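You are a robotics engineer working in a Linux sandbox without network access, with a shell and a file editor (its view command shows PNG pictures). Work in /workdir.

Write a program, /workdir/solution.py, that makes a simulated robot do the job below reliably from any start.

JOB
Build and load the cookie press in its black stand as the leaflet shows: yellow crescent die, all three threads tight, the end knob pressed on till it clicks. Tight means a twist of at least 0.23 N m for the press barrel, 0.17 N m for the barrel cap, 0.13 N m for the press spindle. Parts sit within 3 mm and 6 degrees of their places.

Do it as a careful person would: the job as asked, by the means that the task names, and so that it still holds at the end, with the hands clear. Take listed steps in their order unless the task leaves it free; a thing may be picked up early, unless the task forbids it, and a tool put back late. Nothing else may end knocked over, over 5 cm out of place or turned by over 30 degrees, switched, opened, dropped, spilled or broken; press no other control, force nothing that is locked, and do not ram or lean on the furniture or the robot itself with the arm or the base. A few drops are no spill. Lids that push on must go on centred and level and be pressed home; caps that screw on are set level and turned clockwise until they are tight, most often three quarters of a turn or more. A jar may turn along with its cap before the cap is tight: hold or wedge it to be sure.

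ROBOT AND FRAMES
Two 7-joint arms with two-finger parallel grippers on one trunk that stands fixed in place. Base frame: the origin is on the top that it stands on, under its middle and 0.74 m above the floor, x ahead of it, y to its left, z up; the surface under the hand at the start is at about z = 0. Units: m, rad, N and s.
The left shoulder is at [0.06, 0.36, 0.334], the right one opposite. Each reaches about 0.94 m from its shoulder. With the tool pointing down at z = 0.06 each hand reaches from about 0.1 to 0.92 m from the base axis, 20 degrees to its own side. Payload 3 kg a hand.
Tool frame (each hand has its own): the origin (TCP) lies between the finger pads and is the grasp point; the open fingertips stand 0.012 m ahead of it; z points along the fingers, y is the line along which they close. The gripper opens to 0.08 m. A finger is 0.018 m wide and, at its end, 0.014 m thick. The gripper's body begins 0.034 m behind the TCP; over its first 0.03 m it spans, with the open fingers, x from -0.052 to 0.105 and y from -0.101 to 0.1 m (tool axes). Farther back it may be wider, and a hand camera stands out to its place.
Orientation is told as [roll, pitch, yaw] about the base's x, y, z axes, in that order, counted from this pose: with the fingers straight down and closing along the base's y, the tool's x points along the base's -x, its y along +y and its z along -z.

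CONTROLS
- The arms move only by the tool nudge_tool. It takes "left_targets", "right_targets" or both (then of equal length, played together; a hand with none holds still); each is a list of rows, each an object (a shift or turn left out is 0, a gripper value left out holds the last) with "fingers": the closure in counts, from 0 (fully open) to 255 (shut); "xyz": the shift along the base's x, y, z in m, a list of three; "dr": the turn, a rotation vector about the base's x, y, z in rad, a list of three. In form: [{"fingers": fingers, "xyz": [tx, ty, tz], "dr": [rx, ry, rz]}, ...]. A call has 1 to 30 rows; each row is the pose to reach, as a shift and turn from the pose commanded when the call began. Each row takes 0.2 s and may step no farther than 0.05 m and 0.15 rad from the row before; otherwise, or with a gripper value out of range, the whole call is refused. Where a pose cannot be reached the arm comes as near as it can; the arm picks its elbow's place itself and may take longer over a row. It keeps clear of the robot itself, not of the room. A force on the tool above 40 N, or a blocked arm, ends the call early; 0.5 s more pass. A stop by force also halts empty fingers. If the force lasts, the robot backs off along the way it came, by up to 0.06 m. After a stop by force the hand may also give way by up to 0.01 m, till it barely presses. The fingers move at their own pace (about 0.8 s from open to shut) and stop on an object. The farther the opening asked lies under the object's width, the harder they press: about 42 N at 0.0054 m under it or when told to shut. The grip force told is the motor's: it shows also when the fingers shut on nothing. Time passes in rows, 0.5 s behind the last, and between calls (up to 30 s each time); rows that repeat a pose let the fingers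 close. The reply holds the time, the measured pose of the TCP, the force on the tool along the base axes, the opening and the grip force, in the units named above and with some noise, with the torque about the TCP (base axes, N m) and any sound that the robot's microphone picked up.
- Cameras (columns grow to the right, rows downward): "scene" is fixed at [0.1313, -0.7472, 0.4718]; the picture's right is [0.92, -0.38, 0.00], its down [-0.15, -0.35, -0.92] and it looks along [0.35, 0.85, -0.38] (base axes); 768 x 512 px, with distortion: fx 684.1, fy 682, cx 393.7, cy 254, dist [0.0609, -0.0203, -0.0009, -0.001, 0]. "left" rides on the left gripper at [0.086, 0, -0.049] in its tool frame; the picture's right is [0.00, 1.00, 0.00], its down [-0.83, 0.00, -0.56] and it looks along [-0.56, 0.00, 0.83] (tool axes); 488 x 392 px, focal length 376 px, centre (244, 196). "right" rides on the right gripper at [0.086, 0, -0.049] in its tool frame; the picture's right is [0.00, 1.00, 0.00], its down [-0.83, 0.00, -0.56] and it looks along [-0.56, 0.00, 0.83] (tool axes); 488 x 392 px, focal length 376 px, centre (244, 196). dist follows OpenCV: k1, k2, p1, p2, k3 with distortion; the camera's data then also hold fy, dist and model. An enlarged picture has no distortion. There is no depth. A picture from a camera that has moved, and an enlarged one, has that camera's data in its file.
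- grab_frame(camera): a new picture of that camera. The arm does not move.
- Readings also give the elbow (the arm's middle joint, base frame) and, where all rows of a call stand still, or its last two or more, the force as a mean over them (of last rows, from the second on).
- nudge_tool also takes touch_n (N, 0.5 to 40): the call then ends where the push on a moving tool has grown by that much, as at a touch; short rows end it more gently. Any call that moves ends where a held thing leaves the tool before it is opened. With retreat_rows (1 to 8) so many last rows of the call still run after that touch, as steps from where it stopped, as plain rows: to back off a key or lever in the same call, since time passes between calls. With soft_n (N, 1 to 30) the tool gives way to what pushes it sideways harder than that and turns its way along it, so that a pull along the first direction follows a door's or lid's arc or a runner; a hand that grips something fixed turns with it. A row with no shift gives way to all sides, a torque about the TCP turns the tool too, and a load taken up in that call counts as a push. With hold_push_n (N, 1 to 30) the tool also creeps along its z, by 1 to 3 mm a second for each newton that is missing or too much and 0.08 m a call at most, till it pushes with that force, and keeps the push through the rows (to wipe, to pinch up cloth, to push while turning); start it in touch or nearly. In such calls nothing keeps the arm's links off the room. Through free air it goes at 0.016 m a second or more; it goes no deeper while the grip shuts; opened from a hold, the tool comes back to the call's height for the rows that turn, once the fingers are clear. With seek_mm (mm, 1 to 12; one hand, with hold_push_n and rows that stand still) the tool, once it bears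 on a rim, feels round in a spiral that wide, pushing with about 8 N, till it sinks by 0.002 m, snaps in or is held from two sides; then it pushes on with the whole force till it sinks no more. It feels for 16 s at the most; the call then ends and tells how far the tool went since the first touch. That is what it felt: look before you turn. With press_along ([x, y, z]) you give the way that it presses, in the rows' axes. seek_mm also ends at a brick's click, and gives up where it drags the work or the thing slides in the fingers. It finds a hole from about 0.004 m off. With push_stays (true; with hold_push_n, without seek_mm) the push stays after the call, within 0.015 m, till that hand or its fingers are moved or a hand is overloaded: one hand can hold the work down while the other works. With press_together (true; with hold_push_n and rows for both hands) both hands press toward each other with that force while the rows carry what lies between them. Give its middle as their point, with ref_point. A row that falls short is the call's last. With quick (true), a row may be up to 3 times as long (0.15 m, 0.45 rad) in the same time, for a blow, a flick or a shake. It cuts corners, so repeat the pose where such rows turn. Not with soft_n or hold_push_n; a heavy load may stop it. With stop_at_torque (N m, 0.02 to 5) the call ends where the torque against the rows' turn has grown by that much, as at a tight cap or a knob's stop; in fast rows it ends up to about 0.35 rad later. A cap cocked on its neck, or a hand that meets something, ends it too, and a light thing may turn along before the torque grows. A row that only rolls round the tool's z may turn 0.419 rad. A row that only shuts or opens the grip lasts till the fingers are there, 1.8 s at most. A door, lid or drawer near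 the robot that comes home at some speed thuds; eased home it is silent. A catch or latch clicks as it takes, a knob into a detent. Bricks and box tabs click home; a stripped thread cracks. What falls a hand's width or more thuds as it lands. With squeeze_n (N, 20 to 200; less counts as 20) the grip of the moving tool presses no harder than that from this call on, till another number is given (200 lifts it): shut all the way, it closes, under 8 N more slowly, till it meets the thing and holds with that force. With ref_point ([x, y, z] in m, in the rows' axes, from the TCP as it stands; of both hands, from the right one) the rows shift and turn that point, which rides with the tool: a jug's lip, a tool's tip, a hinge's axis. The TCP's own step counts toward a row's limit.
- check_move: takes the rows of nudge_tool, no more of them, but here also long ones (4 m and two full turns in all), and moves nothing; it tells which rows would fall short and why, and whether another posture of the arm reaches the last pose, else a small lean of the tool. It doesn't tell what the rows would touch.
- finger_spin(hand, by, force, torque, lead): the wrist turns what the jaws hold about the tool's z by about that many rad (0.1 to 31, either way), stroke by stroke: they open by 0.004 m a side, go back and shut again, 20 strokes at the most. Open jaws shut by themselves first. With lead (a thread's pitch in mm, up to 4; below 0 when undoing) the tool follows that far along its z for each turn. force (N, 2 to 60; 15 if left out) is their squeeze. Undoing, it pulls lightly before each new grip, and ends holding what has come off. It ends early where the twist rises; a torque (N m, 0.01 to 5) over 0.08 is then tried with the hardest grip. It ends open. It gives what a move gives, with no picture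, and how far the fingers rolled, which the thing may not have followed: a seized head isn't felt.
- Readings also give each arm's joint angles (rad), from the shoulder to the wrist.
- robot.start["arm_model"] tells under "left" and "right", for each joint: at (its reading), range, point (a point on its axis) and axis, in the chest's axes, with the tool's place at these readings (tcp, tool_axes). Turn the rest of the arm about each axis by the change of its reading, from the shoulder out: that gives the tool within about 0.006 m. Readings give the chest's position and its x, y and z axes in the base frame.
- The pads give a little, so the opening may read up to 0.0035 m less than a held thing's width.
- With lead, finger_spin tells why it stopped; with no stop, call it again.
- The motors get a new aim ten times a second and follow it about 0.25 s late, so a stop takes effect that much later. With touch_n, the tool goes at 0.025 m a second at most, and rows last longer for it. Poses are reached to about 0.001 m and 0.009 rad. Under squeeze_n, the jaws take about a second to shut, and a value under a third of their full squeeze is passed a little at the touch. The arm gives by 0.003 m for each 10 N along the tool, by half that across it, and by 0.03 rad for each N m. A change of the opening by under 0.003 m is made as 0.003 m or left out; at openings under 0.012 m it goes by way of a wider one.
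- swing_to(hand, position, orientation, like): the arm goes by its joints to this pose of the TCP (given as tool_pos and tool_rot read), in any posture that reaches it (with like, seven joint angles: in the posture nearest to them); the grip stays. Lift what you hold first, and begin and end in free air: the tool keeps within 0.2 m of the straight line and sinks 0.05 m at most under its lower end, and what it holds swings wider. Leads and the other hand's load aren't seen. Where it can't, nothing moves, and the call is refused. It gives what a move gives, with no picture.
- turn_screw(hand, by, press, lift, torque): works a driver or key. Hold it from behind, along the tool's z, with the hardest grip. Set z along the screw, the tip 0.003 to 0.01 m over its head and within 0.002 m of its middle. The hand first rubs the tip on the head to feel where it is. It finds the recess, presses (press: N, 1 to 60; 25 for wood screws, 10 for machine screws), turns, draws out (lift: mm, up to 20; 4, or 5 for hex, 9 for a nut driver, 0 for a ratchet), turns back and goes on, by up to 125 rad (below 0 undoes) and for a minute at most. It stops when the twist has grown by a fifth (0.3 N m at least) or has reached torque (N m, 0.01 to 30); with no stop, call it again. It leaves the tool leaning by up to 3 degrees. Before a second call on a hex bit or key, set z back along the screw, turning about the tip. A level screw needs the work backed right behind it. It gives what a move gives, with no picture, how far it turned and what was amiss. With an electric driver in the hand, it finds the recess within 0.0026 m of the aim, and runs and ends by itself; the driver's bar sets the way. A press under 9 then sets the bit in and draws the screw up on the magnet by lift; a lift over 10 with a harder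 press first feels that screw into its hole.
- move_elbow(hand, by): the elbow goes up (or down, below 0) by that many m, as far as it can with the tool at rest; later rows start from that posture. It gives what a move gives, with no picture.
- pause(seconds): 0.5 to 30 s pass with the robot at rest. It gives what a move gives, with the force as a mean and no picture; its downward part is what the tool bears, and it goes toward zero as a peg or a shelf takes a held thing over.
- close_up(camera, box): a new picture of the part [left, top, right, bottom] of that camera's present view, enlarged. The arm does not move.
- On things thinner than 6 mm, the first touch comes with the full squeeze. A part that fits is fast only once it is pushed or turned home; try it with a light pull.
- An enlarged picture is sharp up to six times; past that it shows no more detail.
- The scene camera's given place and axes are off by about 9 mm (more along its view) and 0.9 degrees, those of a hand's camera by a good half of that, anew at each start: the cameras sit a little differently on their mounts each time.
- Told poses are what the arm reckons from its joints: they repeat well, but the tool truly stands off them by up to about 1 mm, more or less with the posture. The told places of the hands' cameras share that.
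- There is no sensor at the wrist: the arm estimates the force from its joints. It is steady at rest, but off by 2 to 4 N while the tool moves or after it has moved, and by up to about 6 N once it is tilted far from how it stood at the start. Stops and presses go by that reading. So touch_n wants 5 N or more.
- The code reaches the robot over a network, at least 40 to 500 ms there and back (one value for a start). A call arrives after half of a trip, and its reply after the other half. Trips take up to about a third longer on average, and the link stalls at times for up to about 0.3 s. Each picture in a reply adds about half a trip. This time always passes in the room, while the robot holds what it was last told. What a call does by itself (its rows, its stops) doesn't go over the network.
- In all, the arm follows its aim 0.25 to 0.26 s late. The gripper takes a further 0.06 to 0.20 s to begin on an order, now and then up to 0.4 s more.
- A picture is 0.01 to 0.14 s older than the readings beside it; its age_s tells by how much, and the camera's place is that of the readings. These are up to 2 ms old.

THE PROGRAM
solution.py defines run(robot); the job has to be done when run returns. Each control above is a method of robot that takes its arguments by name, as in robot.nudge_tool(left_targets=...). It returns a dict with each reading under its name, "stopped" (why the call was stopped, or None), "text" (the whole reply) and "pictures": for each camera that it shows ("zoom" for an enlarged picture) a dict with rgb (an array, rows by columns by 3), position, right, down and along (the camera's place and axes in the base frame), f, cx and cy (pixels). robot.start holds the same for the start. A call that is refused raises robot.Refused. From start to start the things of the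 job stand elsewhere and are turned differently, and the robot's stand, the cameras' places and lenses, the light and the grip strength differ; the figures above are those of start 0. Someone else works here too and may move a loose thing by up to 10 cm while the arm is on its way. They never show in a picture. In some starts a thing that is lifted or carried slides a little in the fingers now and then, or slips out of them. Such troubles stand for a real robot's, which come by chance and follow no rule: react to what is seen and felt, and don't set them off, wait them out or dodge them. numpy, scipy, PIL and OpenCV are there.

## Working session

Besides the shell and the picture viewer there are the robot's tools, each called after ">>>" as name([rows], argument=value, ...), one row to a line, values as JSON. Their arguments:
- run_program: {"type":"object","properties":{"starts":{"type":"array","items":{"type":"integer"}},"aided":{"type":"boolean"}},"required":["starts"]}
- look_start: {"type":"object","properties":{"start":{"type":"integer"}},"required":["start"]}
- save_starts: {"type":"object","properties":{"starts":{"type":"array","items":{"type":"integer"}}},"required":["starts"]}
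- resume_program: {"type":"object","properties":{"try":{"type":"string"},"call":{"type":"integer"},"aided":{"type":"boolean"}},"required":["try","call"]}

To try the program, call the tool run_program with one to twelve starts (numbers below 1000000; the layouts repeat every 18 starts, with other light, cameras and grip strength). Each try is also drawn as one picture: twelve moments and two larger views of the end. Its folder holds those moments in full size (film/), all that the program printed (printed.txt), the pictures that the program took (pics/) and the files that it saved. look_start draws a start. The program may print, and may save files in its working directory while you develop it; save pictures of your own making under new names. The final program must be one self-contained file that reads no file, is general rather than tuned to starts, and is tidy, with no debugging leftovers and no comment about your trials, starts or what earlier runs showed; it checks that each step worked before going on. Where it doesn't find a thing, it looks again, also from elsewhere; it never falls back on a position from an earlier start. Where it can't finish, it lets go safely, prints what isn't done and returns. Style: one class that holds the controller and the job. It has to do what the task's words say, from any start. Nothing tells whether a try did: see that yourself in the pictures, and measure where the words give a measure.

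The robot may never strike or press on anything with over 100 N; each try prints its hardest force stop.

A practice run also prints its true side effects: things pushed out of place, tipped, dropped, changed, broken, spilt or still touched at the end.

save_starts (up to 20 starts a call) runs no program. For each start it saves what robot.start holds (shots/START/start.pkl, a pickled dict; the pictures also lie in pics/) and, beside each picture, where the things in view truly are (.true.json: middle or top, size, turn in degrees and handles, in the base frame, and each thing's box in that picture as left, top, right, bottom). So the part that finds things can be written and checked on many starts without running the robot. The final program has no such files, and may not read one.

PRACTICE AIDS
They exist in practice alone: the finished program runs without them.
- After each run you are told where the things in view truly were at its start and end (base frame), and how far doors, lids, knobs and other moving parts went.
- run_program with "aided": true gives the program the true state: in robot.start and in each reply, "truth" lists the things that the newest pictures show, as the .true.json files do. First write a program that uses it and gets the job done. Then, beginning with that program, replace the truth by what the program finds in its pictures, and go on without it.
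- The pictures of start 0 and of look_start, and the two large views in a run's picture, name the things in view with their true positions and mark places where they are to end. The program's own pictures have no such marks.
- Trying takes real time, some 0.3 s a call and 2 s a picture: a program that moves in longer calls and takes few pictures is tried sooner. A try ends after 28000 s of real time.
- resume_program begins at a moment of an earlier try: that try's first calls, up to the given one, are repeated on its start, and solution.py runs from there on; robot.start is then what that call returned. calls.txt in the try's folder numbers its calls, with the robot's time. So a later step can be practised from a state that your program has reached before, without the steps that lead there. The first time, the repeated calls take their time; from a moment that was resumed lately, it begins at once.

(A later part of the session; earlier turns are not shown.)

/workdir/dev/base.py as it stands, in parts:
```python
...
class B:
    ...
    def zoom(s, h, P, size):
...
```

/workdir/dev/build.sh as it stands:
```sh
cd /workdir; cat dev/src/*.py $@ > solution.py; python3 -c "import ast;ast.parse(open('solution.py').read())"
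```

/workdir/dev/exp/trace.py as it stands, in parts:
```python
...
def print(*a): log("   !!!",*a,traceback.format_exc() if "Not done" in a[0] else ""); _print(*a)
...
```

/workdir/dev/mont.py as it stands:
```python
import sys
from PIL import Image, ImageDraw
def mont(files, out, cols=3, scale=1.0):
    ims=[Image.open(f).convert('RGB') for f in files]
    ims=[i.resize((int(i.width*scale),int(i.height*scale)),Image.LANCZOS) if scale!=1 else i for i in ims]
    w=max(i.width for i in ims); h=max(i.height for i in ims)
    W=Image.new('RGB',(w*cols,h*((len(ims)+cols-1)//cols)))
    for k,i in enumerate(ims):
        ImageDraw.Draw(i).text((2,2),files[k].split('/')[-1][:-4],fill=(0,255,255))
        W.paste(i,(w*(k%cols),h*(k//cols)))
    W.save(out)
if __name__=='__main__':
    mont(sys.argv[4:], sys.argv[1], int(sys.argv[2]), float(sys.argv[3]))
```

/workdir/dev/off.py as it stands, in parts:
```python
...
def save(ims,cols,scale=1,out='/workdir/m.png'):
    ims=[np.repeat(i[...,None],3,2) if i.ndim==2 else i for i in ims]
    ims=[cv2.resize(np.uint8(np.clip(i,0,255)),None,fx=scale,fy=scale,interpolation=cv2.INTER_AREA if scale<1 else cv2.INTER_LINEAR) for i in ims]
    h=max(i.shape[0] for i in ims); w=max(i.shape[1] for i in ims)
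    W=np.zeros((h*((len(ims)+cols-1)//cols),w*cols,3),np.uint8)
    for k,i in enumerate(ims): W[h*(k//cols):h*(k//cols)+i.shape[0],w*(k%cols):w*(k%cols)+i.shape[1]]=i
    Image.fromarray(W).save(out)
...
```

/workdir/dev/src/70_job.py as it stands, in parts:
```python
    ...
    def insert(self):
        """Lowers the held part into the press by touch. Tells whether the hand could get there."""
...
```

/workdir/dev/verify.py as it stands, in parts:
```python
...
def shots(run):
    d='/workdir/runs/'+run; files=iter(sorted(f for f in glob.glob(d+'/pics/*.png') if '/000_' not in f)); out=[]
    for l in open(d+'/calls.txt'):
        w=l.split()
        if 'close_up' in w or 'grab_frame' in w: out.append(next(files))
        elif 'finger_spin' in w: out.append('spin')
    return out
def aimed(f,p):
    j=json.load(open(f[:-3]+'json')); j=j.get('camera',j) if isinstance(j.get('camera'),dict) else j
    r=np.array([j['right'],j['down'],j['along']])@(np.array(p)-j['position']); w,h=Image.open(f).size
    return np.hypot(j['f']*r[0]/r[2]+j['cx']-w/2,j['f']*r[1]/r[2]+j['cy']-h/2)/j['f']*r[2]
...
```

View /workdir/m.png

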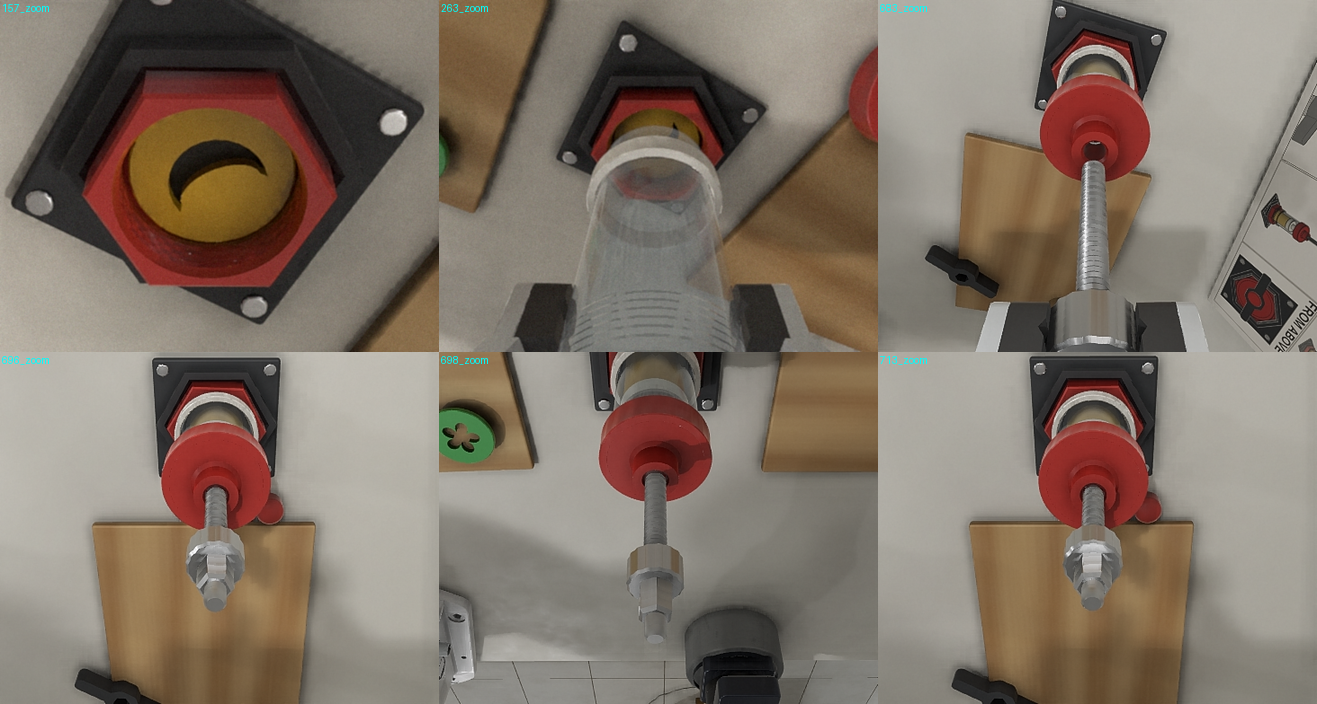

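```bash
cd /workdir; cp solution.py dev/old/solution_038.py
cat > solution.py <<'E'
def run(robot):
    s = robot.start
    hand = min(('left', 'right'), key=lambda h: abs(s[h + '_tool_pos'][1] - .08))
    print(hand, s[hand + '_tool_pos'], s[hand + '_opening'], s[hand + '_grip_force'])
    for force in (25, 25, 25, 45, 45):
        r = robot.finger_spin(hand=hand, by=31, force=force, torque=.3, lead=2)
        text = ' / '.join(l for l in r['text'].split('\n') if not l.strip().startswith(('left', 'right', 'chest')))
        t = [(t['name'], t['centre'], t.get('yaw')) for t in robot.grab_frame(camera='scene').get('truth', [])
             if t['name'] in ('press spindle', 'barrel cap', 'press barrel', 'nose ring')]
        print(force, r[hand + '_tool_pos'], text[:330], t)
E
```

```text
(no output)
```

>>> resume_program(try="038_start149", call=626, aided=true)

```text
start 149: the program ran to its end; ended at 1513 s after 10 calls; force stops 7, the hardest at 54 N; side effects: none; picture: runs/039_start149/film.png
truly, at the start (base frame, m): nose ring middle [0.407, 0.252, 0.018], turned 94.0 degrees; crescent die middle [0.273, 0.298, 0.018], turned -88.0 degrees; dough log middle [0.335, 0.321, 0.034], turned -92.0 degrees; press piston middle [0.404, -0.034, 0.028], turned 12.0 degrees; cross handle middle [0.245, -0.171, 0.015], turned 146.0 degrees; press barrel middle [0.532, 0.319, 0.025], turned 155.0 degrees; barrel cap middle [0.274, -0.266, 0.02], turned -123.0 degrees; press spindle middle [0.36, -0.21, 0.063], turned -90.0 degrees; end knob middle [0.369, 0.014, 0.009], turned 150.0 degrees; cookie press leaflet middle [0.601, 0.073, 0.133], turned -82.0 degrees; thumb nut middle [0.46, 0.47, 0.008], turned -90.0 degrees; spindle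 board middle [0.32, -0.125, 0.019], turned -90.0 degrees; die board middle [0.318, 0.3, 0.008], turned -88.0 degrees; upper bearing block middle [0.393, 0.505, 0.019], turned -90.0 degrees; flower die middle [0.276, 0.214, 0.018], turned -88.0 degrees; dough chute middle [0.47, 0.58, 0.017], turned -90.0 degrees
truly, at the end (base frame, m): nose ring middle [0.264, -0.048, 0.018], turned -28.0 degrees; crescent die middle [0.273, 0.299, 0.018], turned -88.0 degrees; cross handle middle [0.245, -0.171, 0.015], turned 146.0 degrees; press barrel middle [0.532, 0.319, 0.025], turned 155.0 degrees; barrel cap middle [0.215, -0.288, 0.015], turned -17.0 degrees; end knob middle [0.369, 0.014, 0.009], turned 150.0 degrees; flower die middle [0.276, 0.214, 0.018], turned -88.0 degrees; spindle board middle [0.32, -0.125, 0.019], turned -90.0 degrees; cookie press leaflet middle [0.601, 0.073, 0.133], turned -82.0 degrees; die board middle [0.318, 0.301, 0.008], turned -88.0 degrees; star die middle [0.269, 0.384, 0.018], turned -88.0 degrees
left [0.33, 0.0798, 0.1909] 0.0223 29.8
25 [0.3297, 0.0797, 0.1859] clock: 1500.2 / heard: thud / stops so far: 7, the hardest at 54 N / fingers rolled: 2.793 / strokes: 2 / stopped: the grip shut on nothing [('nose ring', [0.264, -0.048, 0.018], -28.0), ('press barrel', [0.532, 0.319, 0.025], 155.0), ('barrel cap', [0.215, -0.288, 0.015], -17.0)]
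25 [0.3297, 0.0797, 0.1859] clock: 1503.1 / stops so far: 7, the hardest at 54 N / fingers rolled: 0.0 / strokes: 0 / stopped: the jaws are shut, and hold nothing [('nose ring', [0.264, -0.048, 0.018], -28.0), ('press barrel', [0.532, 0.319, 0.025], 155.0), ('barrel cap', [0.215, -0.288, 0.015], -17.0)]
25 [0.3297, 0.0797, 0.1859] clock: 1506.1 / stops so far: 7, the hardest at 54 N / fingers rolled: 0.0 / strokes: 0 / stopped: the jaws are shut, and hold nothing [('nose ring', [0.264, -0.048, 0.018], -28.0), ('press barrel', [0.532, 0.319, 0.025], 155.0), ('barrel cap', [0.215, -0.288, 0.015], -17.0)]
45 [0.3297, 0.0797, 0.1859] clock: 1509.0 / stops so far: 7, the hardest at 54 N / fingers rolled: 0.0 / strokes: 0 / stopped: the jaws are shut, and hold nothing [('nose ring', [0.264, -0.048, 0.018], -28.0), ('press barrel', [0.532, 0.319, 0.025], 155.0), ('barrel cap', [0.215, -0.288, 0.015], -17.0)]
45 [0.3297, 0.0797, 0.1859] clock: 1512.0 / stops so far: 7, the hardest at 54 N / fingers rolled: 0.0 / strokes: 0 / stopped: the jaws are shut, and hold nothing [('nose ring', [0.264, -0.048, 0.018], -28.0), ('press barrel', [0.532, 0.319, 0.025], 155.0), ('barrel cap', [0.215, -0.288, 0.015], -17.0)]
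```

```bash
cd /workdir; cp solution.py dev/exp/spin_probe.py; cp dev/old/solution_038.py solution.py; cmp solution.py runs/038_start151/solution.py && echo restored
```

```text
restored
```

```bash
cd /workdir; python - <<'E'
import re,glob,collections
for f in sorted(glob.glob('runs/03[0-7]_*/log.txt')):
    n=None; out=collections.defaultdict(list); force={}
    for l in open(f):
        m=re.search(r' study (\w+)',l)
        if m: n=m[1]
        m=re.search(r' pick open \S+ force (\S+)',l)
        if m: force[n]=m[1]
        m=re.search(r'call \[\S+ \S+ (\S+) .*fingers rolled: (\S+) / strokes: (\d+)(.*)',l)
        if m: out[n].append('%s %.0f/%s %s'%(m[1],float(m[2]),m[3],'T' if 'rose to the torque' in m[4] else m[4][:70]))
    for n,v in out.items():
        if len(v)>2 or (n=='spindle' and '037' in f): print(f[5:17],n,force.get(n),' | '.join(v))
E
python - <<'E'
import sys; sys.path.insert(0,'/workdir/dev')
from PIL import Image
d='/workdir/runs/038_start149/pics/'
import glob
fs=[f for f in sorted(glob.glob(d+'*zoom.png')) if 690<=int(f.split('/')[-1][:3])<=716]; print([f[-12:] for f in fs])
W=Image.new('RGB',(400*len(fs),660))
for k,f in enumerate(fs): W.paste(Image.open(f).crop((178,140,311,360)).resize((400,660),Image.LANCZOS),(400*k,0))
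W.save('/workdir/m.png')
E
```

```text
034_start45/ spindle 31.2 0.1931 18/7   | 0.1904 8/5  / stopped: it turns too hard, or the strokes slip, at about 0.29 N m  | 0.1877 14/6   | 0.1857 13/5   | 0.1871 5/4 T
036_start113 spindle 28.0 0.1916 17/6   | 0.1871 16/6   | 0.1859 16/6   | 0.1860 5/4 T
036_start124 spindle 28.5 0.1935 17/6   | 0.1907 13/7   | 0.1889 3/4 T
037_start112 spindle 23.9 0.1935 17/6   | 0.1897 10/7 T
037_start113 spindle 28.2 0.1916 17/6   | 0.1877 10/6 T
037_start118 spindle 28.1 0.1921 17/6   | 0.1899 8/5 T
037_start119 spindle 25.1 0.1918 17/6   | 0.1894 9/5 T
037_start120 spindle 29.4 0.1923 19/7   | 0.1897 6/5 T
037_start122 spindle 28.9 0.1945 17/6   | 0.1907 9/6 T
037_start123 spindle 26.9 0.1932 18/7   | 0.1900 8/5 T
037_start126 spindle 32.8 0.1910 18/7   | 0.1887 7/5 T
037_start127 spindle 25.6 0.1917 17/6   | 0.1874 9/6 T
037_start131 spindle 27.0 0.1935 17/6   | 0.1903 11/6 T
037_start139 spindle 31.0 0.1936 18/7   | 0.1906 7/5 T
['696_zoom.png', '698_zoom.png', '713_zoom.png', '715_zoom.png']
```

View /workdir/m.png

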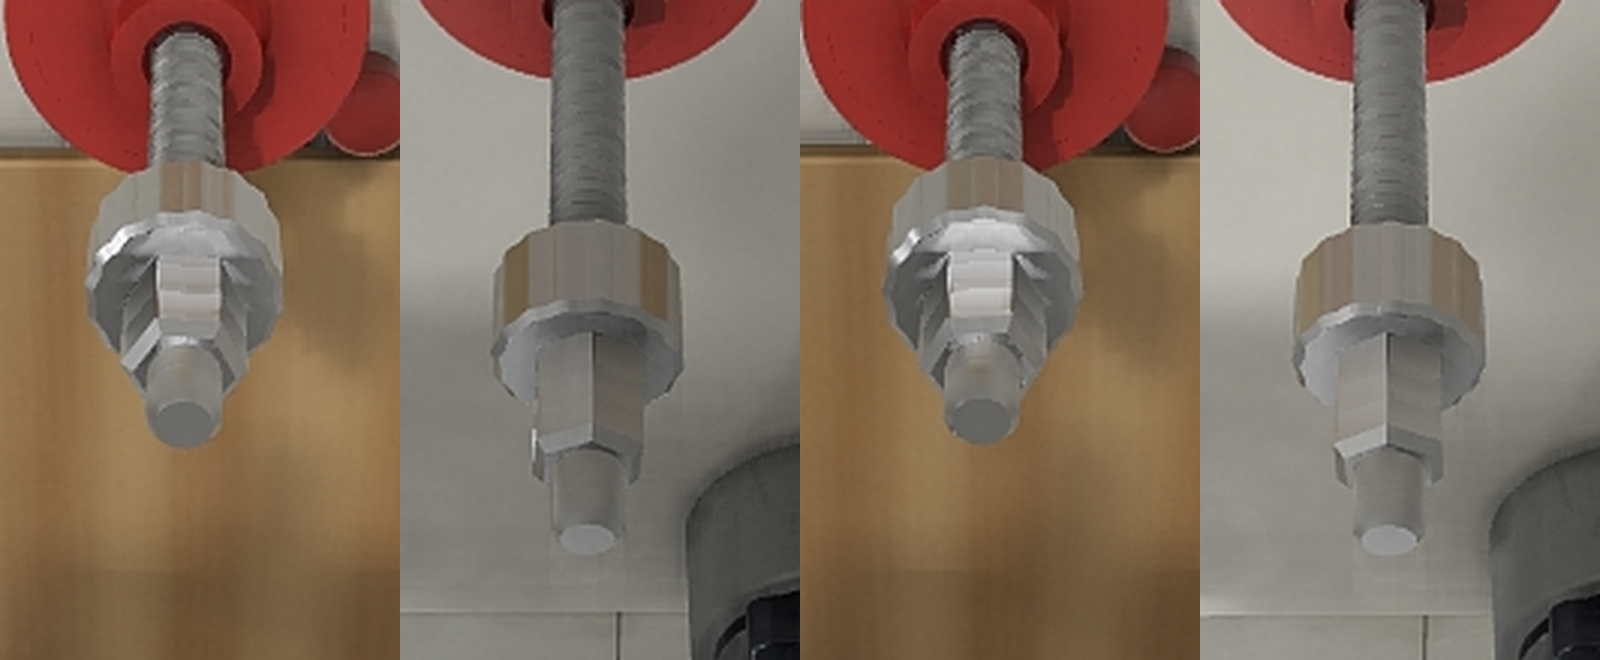

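>>> run_program(starts=[152,153,154,155,156,157,164,166,170,172,174,175])

```text
start 152: the program ran to its end; ended at 1503 s after 588 calls; force stops 0; side effects: none; picture: runs/040_start152/film.png
truly, at the start (base frame, m): nose ring middle [0.335, 0.198, 0.016], turned 44.0 degrees; crescent die middle [0.198, 0.284, 0.018], turned -92.0 degrees; dough log middle [0.323, 0.294, 0.034], turned -171.0 degrees; press piston middle [0.251, -0.178, 0.028], turned -19.0 degrees; cross handle middle [0.193, -0.259, 0.015], turned 157.0 degrees; press barrel middle [0.325, 0.373, 0.031], turned -138.0 degrees; barrel cap middle [0.27, -0.074, 0.023], turned -148.0 degrees; press spindle middle [0.282, -0.278, 0.063], turned -91.0 degrees; end knob middle [0.323, -0.296, 0.017], turned 44.0 degrees; cookie press leaflet middle [0.544, 0.091, 0.133], turned -96.0 degrees; thumb nut middle [0.41, 0.42, 0.008], turned -90.0 degrees; spindle board middle [0.244, -0.192, 0.019], turned -91.0 degrees; upper bearing block middle [0.343, 0.455, 0.019], turned -90.0 degrees
truly, at the end (base frame, m): nose ring middle [0.28, 0.03, 0.016], turned 150.0 degrees; dough log middle [0.28, 0.031, 0.039], turned -179.0 degrees; press piston middle [0.28, 0.03, 0.085], turned -2.0 degrees; cross handle middle [0.281, 0.03, 0.198], turned -140.0 degrees; press barrel middle [0.28, 0.03, 0.06], turned -112.0 degrees; barrel cap middle [0.28, 0.03, 0.112], turned -149.0 degrees; press spindle middle [0.28, 0.03, 0.16], turned -140.0 degrees; end knob middle [0.28, 0.03, 0.214], turned 67.0 degrees; dough roller leaflet middle [0.584, 0.72, 0.133], turned -90.0 degrees; bridge bar middle [0.417, 0.72, 0.006], turned -90.0 degrees
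Trying again: the cap did not come up with the hand
The press is built and loaded.

start 153: the program ran to its end; ended at 992 s after 530 calls; force stops 0; side effects: none; picture: runs/040_start153/film.png
truly, at the start (base frame, m): nose ring middle [0.318, 0.217, 0.018], turned 77.0 degrees; crescent die middle [0.201, 0.321, 0.018], turned -93.0 degrees; dough log middle [0.263, 0.306, 0.034], turned -111.0 degrees; press piston middle [0.22, -0.261, 0.028], turned -126.0 degrees; cross handle middle [0.222, -0.084, 0.015], turned -37.0 degrees; press barrel middle [0.275, 0.38, 0.033], turned 98.0 degrees; barrel cap middle [0.344, -0.052, 0.023], turned 55.0 degrees; press spindle middle [0.284, -0.252, 0.063], turned -111.0 degrees; end knob middle [0.268, -0.189, 0.017], turned -49.0 degrees; cookie press leaflet middle [0.529, 0.043, 0.133], turned -86.0 degrees; spindle board middle [0.276, -0.159, 0.019], turned -111.0 degrees; thumb nut middle [0.41, 0.47, 0.008], turned -90.0 degrees; upper bearing block middle [0.343, 0.505, 0.019], turned -90.0 degrees; die board middle [0.246, 0.319, 0.008], turned -93.0 degrees; middle bearing block middle [0.275, 0.505, 0.021], turned -90.0 degrees; star die middle [0.205, 0.406, 0.018], turned -93.0 degrees
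truly, at the end (base frame, m): nose ring middle [0.281, 0.08, 0.016], turned -150.0 degrees; crescent die middle [0.18, 0.298, 0.018], turned -88.0 degrees; dough log middle [0.356, 0.276, 0.026], turned -131.0 degrees; press piston middle [0.22, -0.261, 0.028], turned -126.0 degrees; cross handle middle [0.222, -0.084, 0.015], turned -37.0 degrees; press barrel middle [0.167, 0.023, 0.025], turned -83.0 degrees; barrel cap middle [0.344, -0.052, 0.023], turned 55.0 degrees; press spindle middle [0.284, -0.252, 0.063], turned -111.0 degrees; end knob middle [0.268, -0.189, 0.017], turned -49.0 degrees; dough roller leaflet middle [0.584, 0.77, 0.133], turned -90.0 degrees; bridge bar middle [0.417, 0.77, 0.006], turned -90.0 degrees; dough chute middle [0.42, 0.96, 0.017], turned -90.0 degrees
Trying again: the fingers did not get round the die
Trying again: the fingers did not get round the die
Trying again: the fingers did not get round the die
Trying again: the fingers did not get round the die
Trying again: the die cannot be reached
Trying again: the fingers did not get round the die
Trying again: the fingers did not get round the die
Trying again: the die cannot be reached
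Trying again: the fingers did not get round the die
Trying again: the fingers did not get round the die
Trying again: the die cannot be reached
Trying again: the fingers did not get round the die
Trying again: the fingers did not get round the die
Trying again: the die cannot be reached
Trying again: the fingers did not get round the die
Trying again: the fingers did not get round the die
Trying again: the die cannot be reached
Not done: die, barrel, dough, piston, cap, spindle, handle, knob (the die could not be fitted)

start 154: the program ran to its end; ended at 1201 s after 464 calls; force stops 0; side effects: none; picture: runs/040_start154/film.png
truly, at the start (base frame, m): nose ring middle [0.293, 0.18, 0.018], turned -179.0 degrees; crescent die middle [0.179, 0.214, 0.018], turned -85.0 degrees; dough log middle [0.238, 0.277, 0.034], turned 112.0 degrees; press piston middle [0.245, -0.217, 0.028], turned 119.0 degrees; cross handle middle [0.305, -0.293, 0.012], turned 92.0 degrees; press barrel middle [0.303, 0.402, 0.025], turned 65.0 degrees; barrel cap middle [0.271, -0.075, 0.023], turned 110.0 degrees; press spindle middle [0.252, -0.268, 0.063], turned -87.0 degrees; end knob middle [0.073, -0.161, 0.01], turned 88.0 degrees; cookie press leaflet middle [0.454, 0.02, 0.133], turned -95.0 degrees; thumb nut middle [0.36, 0.42, 0.008], turned -90.0 degrees; die board middle [0.224, 0.218, 0.008], turned -85.0 degrees; star die middle [0.172, 0.298, 0.018], turned -85.0 degrees; flower die middle [0.187, 0.129, 0.018], turned -85.0 degrees
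truly, at the end (base frame, m): nose ring middle [0.231, 0.03, 0.016], turned -150.0 degrees; crescent die middle [0.23, 0.03, 0.011], turned -81.0 degrees; dough log middle [0.231, 0.03, 0.039], turned 79.0 degrees; cross handle middle [0.23, 0.03, 0.198], turned 176.0 degrees; press barrel middle [0.231, 0.03, 0.06], turned -137.0 degrees; barrel cap middle [0.231, 0.03, 0.112], turned 110.0 degrees; press spindle middle [0.231, 0.03, 0.16], turned -124.0 degrees; end knob middle [0.23, 0.03, 0.214], turned -153.0 degrees; dough roller leaflet middle [0.534, 0.72, 0.133], turned -90.0 degrees; bridge bar middle [0.367, 0.72, 0.006], turned -90.0 degrees
The press is built and loaded.

start 155: the program ran to its end; ended at 1728 s after 632 calls; force stops 0; side effects: none; picture: runs/040_start155/film.png
truly, at the start (base frame, m): nose ring middle [0.295, 0.121, 0.015], turned 173.0 degrees; crescent die middle [0.208, 0.255, 0.018], turned -86.0 degrees; dough log middle [0.393, 0.219, 0.017], turned 95.0 degrees; press piston middle [0.238, -0.052, 0.028], turned -177.0 degrees; cross handle middle [0.23, -0.219, 0.015], turned -54.0 degrees; press barrel middle [0.387, 0.387, 0.025], turned 23.0 degrees; barrel cap middle [0.35, -0.111, 0.023], turned 115.0 degrees; press spindle middle [0.31, -0.26, 0.063], turned -90.0 degrees; end knob middle [0.236, -0.335, 0.009], turned -119.0 degrees; cookie press leaflet middle [0.56, 0.023, 0.133], turned -95.0 degrees; spindle board middle [0.27, -0.175, 0.019], turned -90.0 degrees; thumb nut middle [0.41, 0.42, 0.008], turned -90.0 degrees; die board middle [0.253, 0.258, 0.008], turned -86.0 degrees; flower die middle [0.214, 0.17, 0.018], turned -86.0 degrees
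truly, at the end (base frame, m): nose ring middle [0.28, 0.03, 0.016], turned 149.0 degrees; crescent die middle [0.28, 0.031, 0.011], turned -93.0 degrees; dough log middle [0.279, 0.032, 0.039], turned -169.0 degrees; press piston middle [0.28, 0.031, 0.085], turned -178.0 degrees; cross handle middle [0.28, 0.03, 0.198], turned -12.0 degrees; press barrel middle [0.28, 0.03, 0.06], turned 161.0 degrees; barrel cap middle [0.28, 0.03, 0.112], turned 99.0 degrees; press spindle middle [0.28, 0.03, 0.16], turned -132.0 degrees; end knob middle [0.28, 0.03, 0.214], turned -166.0 degrees; dough roller leaflet middle [0.584, 0.72, 0.133], turned -90.0 degrees; dough chute middle [0.42, 0.91, 0.017], turned -90.0 degrees; bridge bar middle [0.417, 0.72, 0.006], turned -90.0 degrees
Trying again: the right arm was stopped on its way: stopped (right hand): the held thing left the tool; the commanded pose is now the measured one
The press is built and loaded.

start 156: the program ran to its end; ended at 1410 s after 457 calls; force stops 0; side effects: none; picture: runs/040_start156/film.png
truly, at the start (base frame, m): nose ring middle [0.316, 0.129, 0.018], turned 178.0 degrees; crescent die middle [0.21, 0.247, 0.018], turned -94.0 degrees; dough log middle [0.274, 0.359, 0.034], turned 73.0 degrees; press piston middle [0.209, -0.161, 0.028], turned -72.0 degrees; cross handle middle [0.229, -0.263, 0.015], turned -92.0 degrees; press barrel middle [0.34, 0.347, 0.033], turned 95.0 degrees; barrel cap middle [0.295, -0.068, 0.023], turned 95.0 degrees; press spindle middle [0.321, -0.276, 0.063], turned -89.0 degrees; end knob middle [0.362, -0.286, 0.017], turned -112.0 degrees; cookie press leaflet middle [0.528, 0.149, 0.133], turned -83.0 degrees; thumb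 nut middle [0.41, 0.42, 0.008], turned -90.0 degrees; spindle board middle [0.279, -0.192, 0.019], turned -89.0 degrees; die board middle [0.255, 0.245, 0.008], turned -94.0 degrees; flower die middle [0.205, 0.163, 0.018], turned -94.0 degrees; upper bearing block middle [0.343, 0.455, 0.019], turned -90.0 degrees; star die middle [0.216, 0.332, 0.018], turned -94.0 degrees
truly, at the end (base frame, m): nose ring middle [0.28, 0.029, 0.016], turned -150.0 degrees; crescent die middle [0.281, 0.03, 0.011], turned -109.0 degrees; dough log middle [0.282, 0.029, 0.039], turned 137.0 degrees; press piston middle [0.281, 0.029, 0.085], turned -92.0 degrees; cross handle middle [0.281, 0.029, 0.198], turned -60.0 degrees; press barrel middle [0.28, 0.029, 0.06], turned 161.0 degrees; barrel cap middle [0.28, 0.029, 0.111], turned 91.0 degrees; press spindle middle [0.28, 0.029, 0.16], turned -120.0 degrees; end knob middle [0.28, 0.029, 0.214], turned -83.0 degrees; plain roller middle [0.306, 0.979, 0.036], turned -90.0 degrees; dough roller leaflet middle [0.584, 0.72, 0.133], turned -90.0 degrees; dough chute middle [0.42, 0.91, 0.017], turned -90.0 degrees; handwheel roller middle [0.216, 0.97, 0.036], turned -90.0 degrees; bridge bar middle [0.417, 0.72, 0.006], turned -90.0 degrees
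The press is built and loaded.

start 157: the program ran to its end; ended at 1673 s after 633 calls; force stops 0; side effects: none; picture: runs/040_start157/film.png
truly, at the start (base frame, m): nose ring middle [0.387, 0.268, 0.015], turned -154.0 degrees; crescent die middle [0.233, 0.342, 0.018], turned -84.0 degrees; dough log middle [0.415, 0.361, 0.017], turned 94.0 degrees; press piston middle [0.247, -0.028, 0.028], turned -19.0 degrees; cross handle middle [0.31, -0.107, 0.015], turned -7.0 degrees; press barrel middle [0.296, 0.463, 0.033], turned -166.0 degrees; barrel cap middle [0.352, 0.064, 0.022], turned -61.0 degrees; press spindle middle [0.36, -0.16, 0.063], turned -90.0 degrees; end knob middle [0.369, -0.215, 0.009], turned 92.0 degrees; thumb nut middle [0.46, 0.52, 0.008], turned -90.0 degrees; cookie press leaflet middle [0.589, 0.16, 0.133], turned -81.0 degrees; upper bearing block middle [0.393, 0.555, 0.019], turned -90.0 degrees; dough chute middle [0.47, 0.63, 0.017], turned -90.0 degrees; middle bearing block middle [0.325, 0.555, 0.021], turned -90.0 degrees; upper bearing block middle [0.393, 0.625, 0.019], turned -90.0 degrees; spindle board middle [0.32, -0.075, 0.019], turned -90.0 degrees
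truly, at the end (base frame, m): nose ring middle [0.33, 0.13, 0.016], turned -91.0 degrees; crescent die middle [0.331, 0.129, 0.011], turned -20.0 degrees; dough log middle [0.329, 0.13, 0.039], turned -15.0 degrees; press piston middle [0.33, 0.13, 0.085], turned 16.0 degrees; cross handle middle [0.33, 0.13, 0.198], turned 39.0 degrees; press barrel middle [0.33, 0.13, 0.06], turned 38.0 degrees; barrel cap middle [0.33, 0.13, 0.112], turned -74.0 degrees; press spindle middle [0.33, 0.13, 0.16], turned -140.0 degrees; end knob middle [0.33, 0.13, 0.214], turned 159.0 degrees; bridge bar middle [0.467, 0.82, 0.006], turned -90.0 degrees
Trying again: the dough is no longer where it was
The press is built and loaded.

start 164: the program ran to its end; ended at 1455 s after 521 calls; force stops 0; side effects: none; picture: runs/040_start164/film.png
truly, at the start (base frame, m): nose ring middle [0.381, 0.237, 0.018], turned 143.0 degrees; crescent die middle [0.243, 0.293, 0.018], turned -74.0 degrees; dough log middle [0.3, 0.331, 0.034], turned 92.0 degrees; press piston middle [0.308, -0.245, 0.028], turned -141.0 degrees; cross handle middle [0.237, -0.067, 0.013], turned 37.0 degrees; press barrel middle [0.337, 0.415, 0.031], turned -52.0 degrees; barrel cap middle [0.417, -0.071, 0.023], turned 107.0 degrees; press spindle middle [0.377, -0.219, 0.063], turned -88.0 degrees; end knob middle [0.313, -0.136, 0.017], turned -68.0 degrees; thumb nut middle [0.46, 0.47, 0.008], turned -90.0 degrees; cookie press leaflet middle [0.599, 0.026, 0.133], turned -87.0 degrees; upper bearing block middle [0.393, 0.505, 0.019], turned -90.0 degrees; dough chute middle [0.47, 0.58, 0.017], turned -90.0 degrees; upper bearing block middle [0.393, 0.575, 0.019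], turned -90.0 degrees; middle bearing block middle [0.325, 0.505, 0.021], turned -90.0 degrees; middle bearing block middle [0.325, 0.575, 0.021], turned -90.0 degrees
truly, at the end (base frame, m): nose ring middle [0.33, 0.079, 0.016], turned -90.0 degrees; crescent die middle [0.33, 0.079, 0.011], turned -73.0 degrees; dough log middle [0.329, 0.079, 0.039], turned 60.0 degrees; press piston middle [0.33, 0.079, 0.085], turned -112.0 degrees; cross handle middle [0.33, 0.079, 0.198], turned 127.0 degrees; press barrel middle [0.33, 0.079, 0.06], turned -3.0 degrees; barrel cap middle [0.33, 0.079, 0.111], turned 109.0 degrees; press spindle middle [0.33, 0.079, 0.16], turned -117.0 degrees; end knob middle [0.33, 0.079, 0.214], turned -31.0 degrees
Trying again: the barrel did not come up with the hand
The press is built and loaded.

start 166: the program ran to its end; ended at 1248 s after 507 calls; force stops 0; side effects: none; picture: runs/040_start166/film.png
truly, at the start (base frame, m): nose ring middle [0.351, 0.094, 0.016], turned 77.0 degrees; crescent die middle [0.218, 0.185, 0.018], turned -94.0 degrees; dough log middle [0.331, 0.185, 0.034], turned 25.0 degrees; press piston middle [0.248, -0.338, 0.028], turned -58.0 degrees; cross handle middle [0.324, -0.219, 0.015], turned 132.0 degrees; press barrel middle [0.31, 0.295, 0.03], turned 25.0 degrees; barrel cap middle [0.368, -0.111, 0.02], turned 138.0 degrees; press spindle middle [0.31, -0.31, 0.063], turned -90.0 degrees; end knob middle [0.174, -0.141, 0.009], turned 10.0 degrees; cookie press leaflet middle [0.544, -0.086, 0.133], turned -93.0 degrees; die board middle [0.262, 0.182, 0.008], turned -94.0 degrees; thumb nut middle [0.41, 0.37, 0.008], turned -90.0 degrees;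 flower die middle [0.212, 0.1, 0.018], turned -94.0 degrees; star die middle [0.223, 0.27, 0.018], turned -94.0 degrees; upper bearing block middle [0.343, 0.405, 0.019], turned -90.0 degrees; spindle board middle [0.27, -0.225, 0.019], turned -90.0 degrees
truly, at the end (base frame, m): nose ring middle [0.28, -0.02, 0.016], turned 148.0 degrees; dough log middle [0.278, -0.021, 0.039], turned 6.0 degrees; cross handle middle [0.28, -0.02, 0.198], turned 137.0 degrees; press barrel middle [0.28, -0.02, 0.06], turned 56.0 degrees; barrel cap middle [0.28, -0.02, 0.112], turned 98.0 degrees; press spindle middle [0.28, -0.02, 0.16], turned -154.0 degrees; end knob middle [0.28, -0.02, 0.214], turned 102.0 degrees; dough roller leaflet middle [0.584, 0.67, 0.133], turned -90.0 degrees
Trying again: the knob did not come up with the hand
The press is built and loaded.

start 170: the program ran to its end; ended at 1657 s after 643 calls; force stops 0; side effects: none; picture: runs/040_start170/film.png
truly, at the start (base frame, m): nose ring middle [0.335, 0.198, 0.016], turned 44.0 degrees; crescent die middle [0.198, 0.284, 0.018], turned -92.0 degrees; dough log middle [0.323, 0.294, 0.034], turned -171.0 degrees; press piston middle [0.251, -0.178, 0.028], turned -19.0 degrees; press barrel middle [0.325, 0.373, 0.031], turned -138.0 degrees; barrel cap middle [0.27, -0.074, 0.023], turned -148.0 degrees; press spindle middle [0.282, -0.278, 0.063], turned -91.0 degrees; end knob middle [0.323, -0.296, 0.017], turned 44.0 degrees; cookie press leaflet middle [0.544, 0.091, 0.133], turned -96.0 degrees; thumb nut middle [0.41, 0.42, 0.008], turned -90.0 degrees
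truly, at the end (base frame, m): nose ring middle [0.28, 0.029, 0.016], turned 90.0 degrees; dough log middle [0.281, 0.03, 0.039], turned 176.0 degrees; press piston middle [0.28, 0.03, 0.085], turned -14.0 degrees; cross handle middle [0.28, 0.029, 0.198], turned 147.0 degrees; press barrel middle [0.28, 0.029, 0.06], turned -14.0 degrees; barrel cap middle [0.28, 0.029, 0.112], turned -157.0 degrees; press spindle middle [0.28, 0.029, 0.16], turned -153.0 degrees; end knob middle [0.28, 0.029, 0.214], turned 52.0 degrees; dough roller leaflet middle [0.584, 0.72, 0.133], turned -90.0 degrees
Trying again: the barrel did not come up with the hand
Trying again: the barrel is no longer where it was
Trying again: the spindle did not come up with the hand
The press is built and loaded.

start 172: the program ran to its end; ended at 1647 s after 570 calls; force stops 0; side effects: none; picture: runs/040_start172/film.png
truly, at the start (base frame, m): nose ring middle [0.293, 0.18, 0.018], turned -179.0 degrees; crescent die middle [0.179, 0.214, 0.018], turned -85.0 degrees; dough log middle [0.238, 0.277, 0.034], turned 112.0 degrees; press piston middle [0.245, -0.217, 0.028], turned 119.0 degrees; cross handle middle [0.305, -0.293, 0.012], turned 92.0 degrees; press barrel middle [0.303, 0.402, 0.025], turned 64.0 degrees; barrel cap middle [0.271, -0.075, 0.023], turned 110.0 degrees; press spindle middle [0.252, -0.268, 0.063], turned -87.0 degrees; end knob middle [0.073, -0.161, 0.01], turned 88.0 degrees; cookie press leaflet middle [0.454, 0.02, 0.133], turned -95.0 degrees; thumb nut middle [0.36, 0.42, 0.008], turned -90.0 degrees; die board middle [0.224, 0.218, 0.008], turned -85.0 degrees; upper bearing block middle [0.294, 0.457, 0.019], turned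 -94.0 degrees
truly, at the end (base frame, m): nose ring middle [0.23, 0.03, 0.016], turned -149.0 degrees; crescent die middle [0.23, 0.029, 0.011], turned -175.0 degrees; dough log middle [0.231, 0.028, 0.039], turned 144.0 degrees; cross handle middle [0.23, 0.03, 0.198], turned 149.0 degrees; press barrel middle [0.23, 0.03, 0.06], turned -128.0 degrees; barrel cap middle [0.23, 0.03, 0.112], turned 101.0 degrees; press spindle middle [0.23, 0.03, 0.16], turned -160.0 degrees; end knob middle [0.23, 0.03, 0.214], turned -151.0 degrees; dough roller leaflet middle [0.534, 0.72, 0.133], turned -90.0 degrees; bridge bar middle [0.367, 0.72, 0.006], turned -90.0 degrees
Trying again: the fingers missed the barrel
The press is built and loaded.

start 174: the program ran to its end; ended at 1196 s after 447 calls; force stops 0; side effects: none; picture: runs/040_start174/film.png
truly, at the start (base frame, m): nose ring middle [0.316, 0.129, 0.018], turned 178.0 degrees; crescent die middle [0.21, 0.247, 0.018], turned -94.0 degrees; dough log middle [0.274, 0.359, 0.034], turned 73.0 degrees; press piston middle [0.209, -0.161, 0.028], turned -72.0 degrees; cross handle middle [0.229, -0.263, 0.015], turned -92.0 degrees; press barrel middle [0.34, 0.347, 0.033], turned 95.0 degrees; barrel cap middle [0.295, -0.068, 0.023], turned 95.0 degrees; press spindle middle [0.321, -0.276, 0.063], turned -89.0 degrees; end knob middle [0.362, -0.286, 0.017], turned -112.0 degrees; cookie press leaflet middle [0.528, 0.149, 0.133], turned -83.0 degrees; spindle board middle [0.279, -0.192, 0.019], turned -89.0 degrees; thumb nut middle [0.41, 0.42, 0.008], turned -90.0 degrees; die board middle [0.255, 0.245, 0.008], turned -94.0 degrees; flower die middle [0.205,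 0.163, 0.018], turned -94.0 degrees
truly, at the end (base frame, m): nose ring middle [0.28, 0.03, 0.016], turned -151.0 degrees; crescent die middle [0.28, 0.03, 0.011], turned -102.0 degrees; dough log middle [0.279, 0.029, 0.039], turned 150.0 degrees; press piston middle [0.28, 0.029, 0.085], turned -68.0 degrees; cross handle middle [0.28, 0.029, 0.198], turned -76.0 degrees; press barrel middle [0.28, 0.03, 0.06], turned -135.0 degrees; barrel cap middle [0.28, 0.03, 0.112], turned 95.0 degrees; press spindle middle [0.28, 0.03, 0.16], turned -137.0 degrees; end knob middle [0.28, 0.03, 0.214], turned -109.0 degrees; plain roller middle [0.306, 0.979, 0.036], turned -90.0 degrees; dough roller leaflet middle [0.584, 0.72, 0.133], turned -90.0 degrees; dough chute middle [0.42, 0.91, 0.017], turned -90.0 degrees; handwheel roller middle [0.216, 0.97, 0.036], turned -90.0 degrees; bridge bar middle [0.417, 0.72, 0.006], turned -90.0 degrees
The press is built and loaded.

start 175: the program ran to its end; ended at 1542 s after 607 calls; force stops 0; side effects: none; picture: runs/040_start175/film.png
truly, at the start (base frame, m): nose ring middle [0.387, 0.268, 0.015], turned -154.0 degrees; crescent die middle [0.233, 0.342, 0.018], turned -84.0 degrees; dough log middle [0.415, 0.361, 0.017], turned 94.0 degrees; press piston middle [0.247, -0.028, 0.028], turned -19.0 degrees; cross handle middle [0.31, -0.107, 0.015], turned -7.0 degrees; press barrel middle [0.296, 0.463, 0.033], turned -166.0 degrees; barrel cap middle [0.352, 0.064, 0.022], turned -61.0 degrees; press spindle middle [0.36, -0.16, 0.063], turned -90.0 degrees; end knob middle [0.369, -0.215, 0.009], turned 92.0 degrees; cookie press leaflet middle [0.589, 0.16, 0.133], turned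 -81.0 degrees; thumb nut middle [0.46, 0.52, 0.008], turned -90.0 degrees; spindle board middle [0.32, -0.075, 0.019], turned -90.0 degrees; die board middle [0.278, 0.347, 0.008], turned -84.0 degrees; flower die middle [0.242, 0.258, 0.018], turned -84.0 degrees; upper bearing block middle [0.393, 0.555, 0.019], turned -90.0 degrees; star die middle [0.224, 0.427, 0.018], turned -84.0 degrees
truly, at the end (base frame, m): nose ring middle [0.33, 0.13, 0.016], turned -88.0 degrees; crescent die middle [0.331, 0.131, 0.011], turned -39.0 degrees; dough log middle [0.331, 0.132, 0.039], turned 149.0 degrees; press piston middle [0.33, 0.13, 0.085], turned 12.0 degrees; cross handle middle [0.33, 0.13, 0.198], turned 30.0 degrees; press barrel middle [0.33, 0.13, 0.06], turned -82.0 degrees; barrel cap middle [0.33, 0.13, 0.112], turned -34.0 degrees; press spindle middle [0.33, 0.13, 0.16], turned -151.0 degrees; end knob middle [0.33, 0.13, 0.214], turned -21.0 degrees; bridge bar middle [0.467, 0.82, 0.006], turned -90.0 degrees
The press is built and loaded.
```

```bash
cd /workdir; python - <<'E'
import sys; sys.path.insert(0,'dev')
from verify import *
from mont import mont
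S=shots('040_start153')
a=[f for f in S if 'zoom' in f and aimed(f,(.19,.31,.018))<.03]
print(len(a),[f[-12:-9] for f in a]); print([f.split('/')[-1][:-4] for f in S][26:])
mont(a[:8]+a[-4:],'m.png',4,.8)
E
grep -h "study die" -A4 runs/0*_start{9,27,45,117}/log.txt 2>/dev/null | cut -c1-200 | tail -24
```

```text
76 ['130', '132', '134', '224', '226', '229', '234', '236', '240', '243', '245', '249', '257', '259', '262', '307', '310', '313', '353', '355', '358', '363', '366', '370', '372', '375', '380', '386', '388', '391', '397', '399', '401', '408', '410', '414', '416', '420', '424', '432', '434', '437', '443', '445', '447', '454', '458', '462', '464', '468', '474', '482', '484', '487', '493', '495', '497', '504', '512', '514', '517', '522', '528', '530', '533', '538', '540', '542', '549', '555', '557', '560', '564', '570', '572', '575']
['092_zoom', '094_zoom', '097_zoom', '102_zoom', '104_zoom', '117_zoom', '125_zoom', '127_zoom', '130_zoom', '132_zoom', '134_zoom', '137_zoom', '139_zoom', '141_zoom', '145_right', '147_right', '149_right', '151_right', '153_right', '155_right', '160_left', '162_left', '164_left', '166_left', '168_left', '171_left', '177_zoom', '179_zoom', '185_zoom', '190_zoom', '192_zoom', '212_zoom', '224_zoom', '226_zoom', '229_zoom', '234_zoom', '236_zoom', '240_zoom', '243_zoom', '245_zoom', '249_zoom', '251_zoom', '257_zoom', '259_zoom', '262_zoom', '275_right', '277_right', '279_right', '281_right', '284_right', '286_right', '290_left', '292_left', '294_left', '296_left', '298_left', '300_left', '307_zoom', '310_zoom', '313_zoom', '317_zoom', '319_zoom', '321_zoom', '326_zoom', '328_zoom', '347_zoom', '353_zoom', '355_zoom', '358_zoom', '363_zoom', '366_zoom', '370_zoom', '372_zoom', '375_zoom', '380_zoom', '382_zoom', '386_zoom', '388_zoom',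 '391_zoom', '397_zoom', '399_zoom', '401_zoom', '408_zoom', '410_zoom', '414_zoom', '416_zoom', '420_zoom', '424_zoom', '428_zoom', '432_zoom', '434_zoom', '437_zoom', '443_zoom', '445_zoom', '447_zoom', '454_zoom', '458_zoom', '462_zoom', '464_zoom', '468_zoom', '474_zoom', '478_zoom', '482_zoom', '484_zoom', '487_zoom', '493_zoom', '495_zoom', '497_zoom', '504_zoom', '508_zoom', '512_zoom', '514_zoom', '517_zoom', '522_zoom', '524_zoom', '528_zoom', '530_zoom', '533_zoom', '538_zoom', '540_zoom', '542_zoom', '549_zoom', '551_zoom', '555_zoom', '557_zoom', '560_zoom', '564_zoom', '566_zoom', '570_zoom', '572_zoom', '575_zoom']
 217  460 check_grip [0.1 0.0 9.8 | -10.1 -0.0 -134.9] mid [0.28   0.0796 0.0404] true [0.281, 0.08, 0.04] t1 y-26.0 share 0.90 
 219  461 glide right goal [0.2813 0.0798 0.0409 t10.1 y14.6] at [0.2814 0.0798 0.0410 t9.9 y14.6]  F[0.4, -0.4, 1.3] 
 226  473 study die mid [0.2802 0.0785 0.0104] t2.5 y-0.2 true [0.28, 0.079, 0.011] t0 y-26.0 share 0.83 
 232  484 study barrel mid [0.148  0.1156 0.0256] t92.8 y-59.6 true [0.148, 0.116, 0.025] t93 y126.0 share 0.37 (11s)
 235  507 approach right tool [0.1264 0.1029 0.0313 t7.2 y30.4] grip [71.9 0.0 -5.7 | -56.4 -0.0 -90.0] direct False (4s)
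          last look: shift [-0.3  0.5  0.2] share 0.44
          last look: shift [-0.1 -0.   0.2] share 0.43
--
 104  242 study die mid [0.2004 0.3211 0.0175] t0.0 y-0.2 true [0.201, 0.321, 0.018] t0 y-93.0 share 0.76 
 104  242 in_the_way barrel 
 110  258 study barrel unknown true [0.307, 0.386, 0.033] t93 y12.0 share 0.15 (9s)
 137  306 map_table 12 views; missing []; leaflets ['[0.4300 0.0340 0.0000 t0.0 y5.0]', '[0.4880 0.7700 0.0000 t0.0 y0.0]'] (22s)
 149  359 study barrel mid [0.306  0.3854 0.0336] t93.2 y-168.3 true [0.307, 0.386, 0.033] t93 y12.0 share 0.44 (14s)
--
 183  444 study die mid [0.2002 0.3215 0.0179] t0.0 y22.7 true [0.201, 0.321, 0.018] t0 y-93.0 share 0.72 
 186  455 approach right tool [0.2010 0.3205 0.0253 t10.0 y-52.3] grip [0.4 0.0 9.5 | -9.9 -0.0 104.8] direct True 
 197  469 pick open 0.0432 force 28.4 grip [1.2 0.0 10.2 | -10.3 0.0 104.8] 
 203  478 check_grip [1.0 0.0 10.1 | -10.7 0.0 104.8] mid [0.2792 0.0799 0.0407] true [0.28, 0.08, 0.041] t0 y-25.0 share 0.87 
 206  481 glide right goal [0.2804 0.0801 0.0410 t10.7 y15.0] at [0.2803 0.0801 0.0416 t10.9 y14.9]  F[-2.0, -0.7, 0.5] 
 213  494 study die mid [0.2803 0.0793 0.0101] t2.0 y89.9 true [0.281, 0.08, 0.011] t0 y-26.0 share 0.86 
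 223  526 study barrel mid [ 0.4141 -0.2561  0.0257] t92.5 y-120.2 true [0.415, -0.256, 0.025] t93 y63.0 share 0.36 (19s)
 226  559 approach left tool [0.3892 -0.2397 0.0303 t35.5 y-21.5] grip [63.2 -0.0 43.5 | -49.6 0.0 -82.3] direct False (4s)
 235  571 pick open 0.0454 force 26.8 grip [62.7 0.0 43.8 | -49.7 -0.0 -82.4] 
 239  577 check_grip [61.9 0.0 44.6 | -49.2 0.0 -82.2] mid [0.1477 0.0361 0.0871] true [0.147, 0.037, 0.087] t2 y0.0 share 0.47 
```

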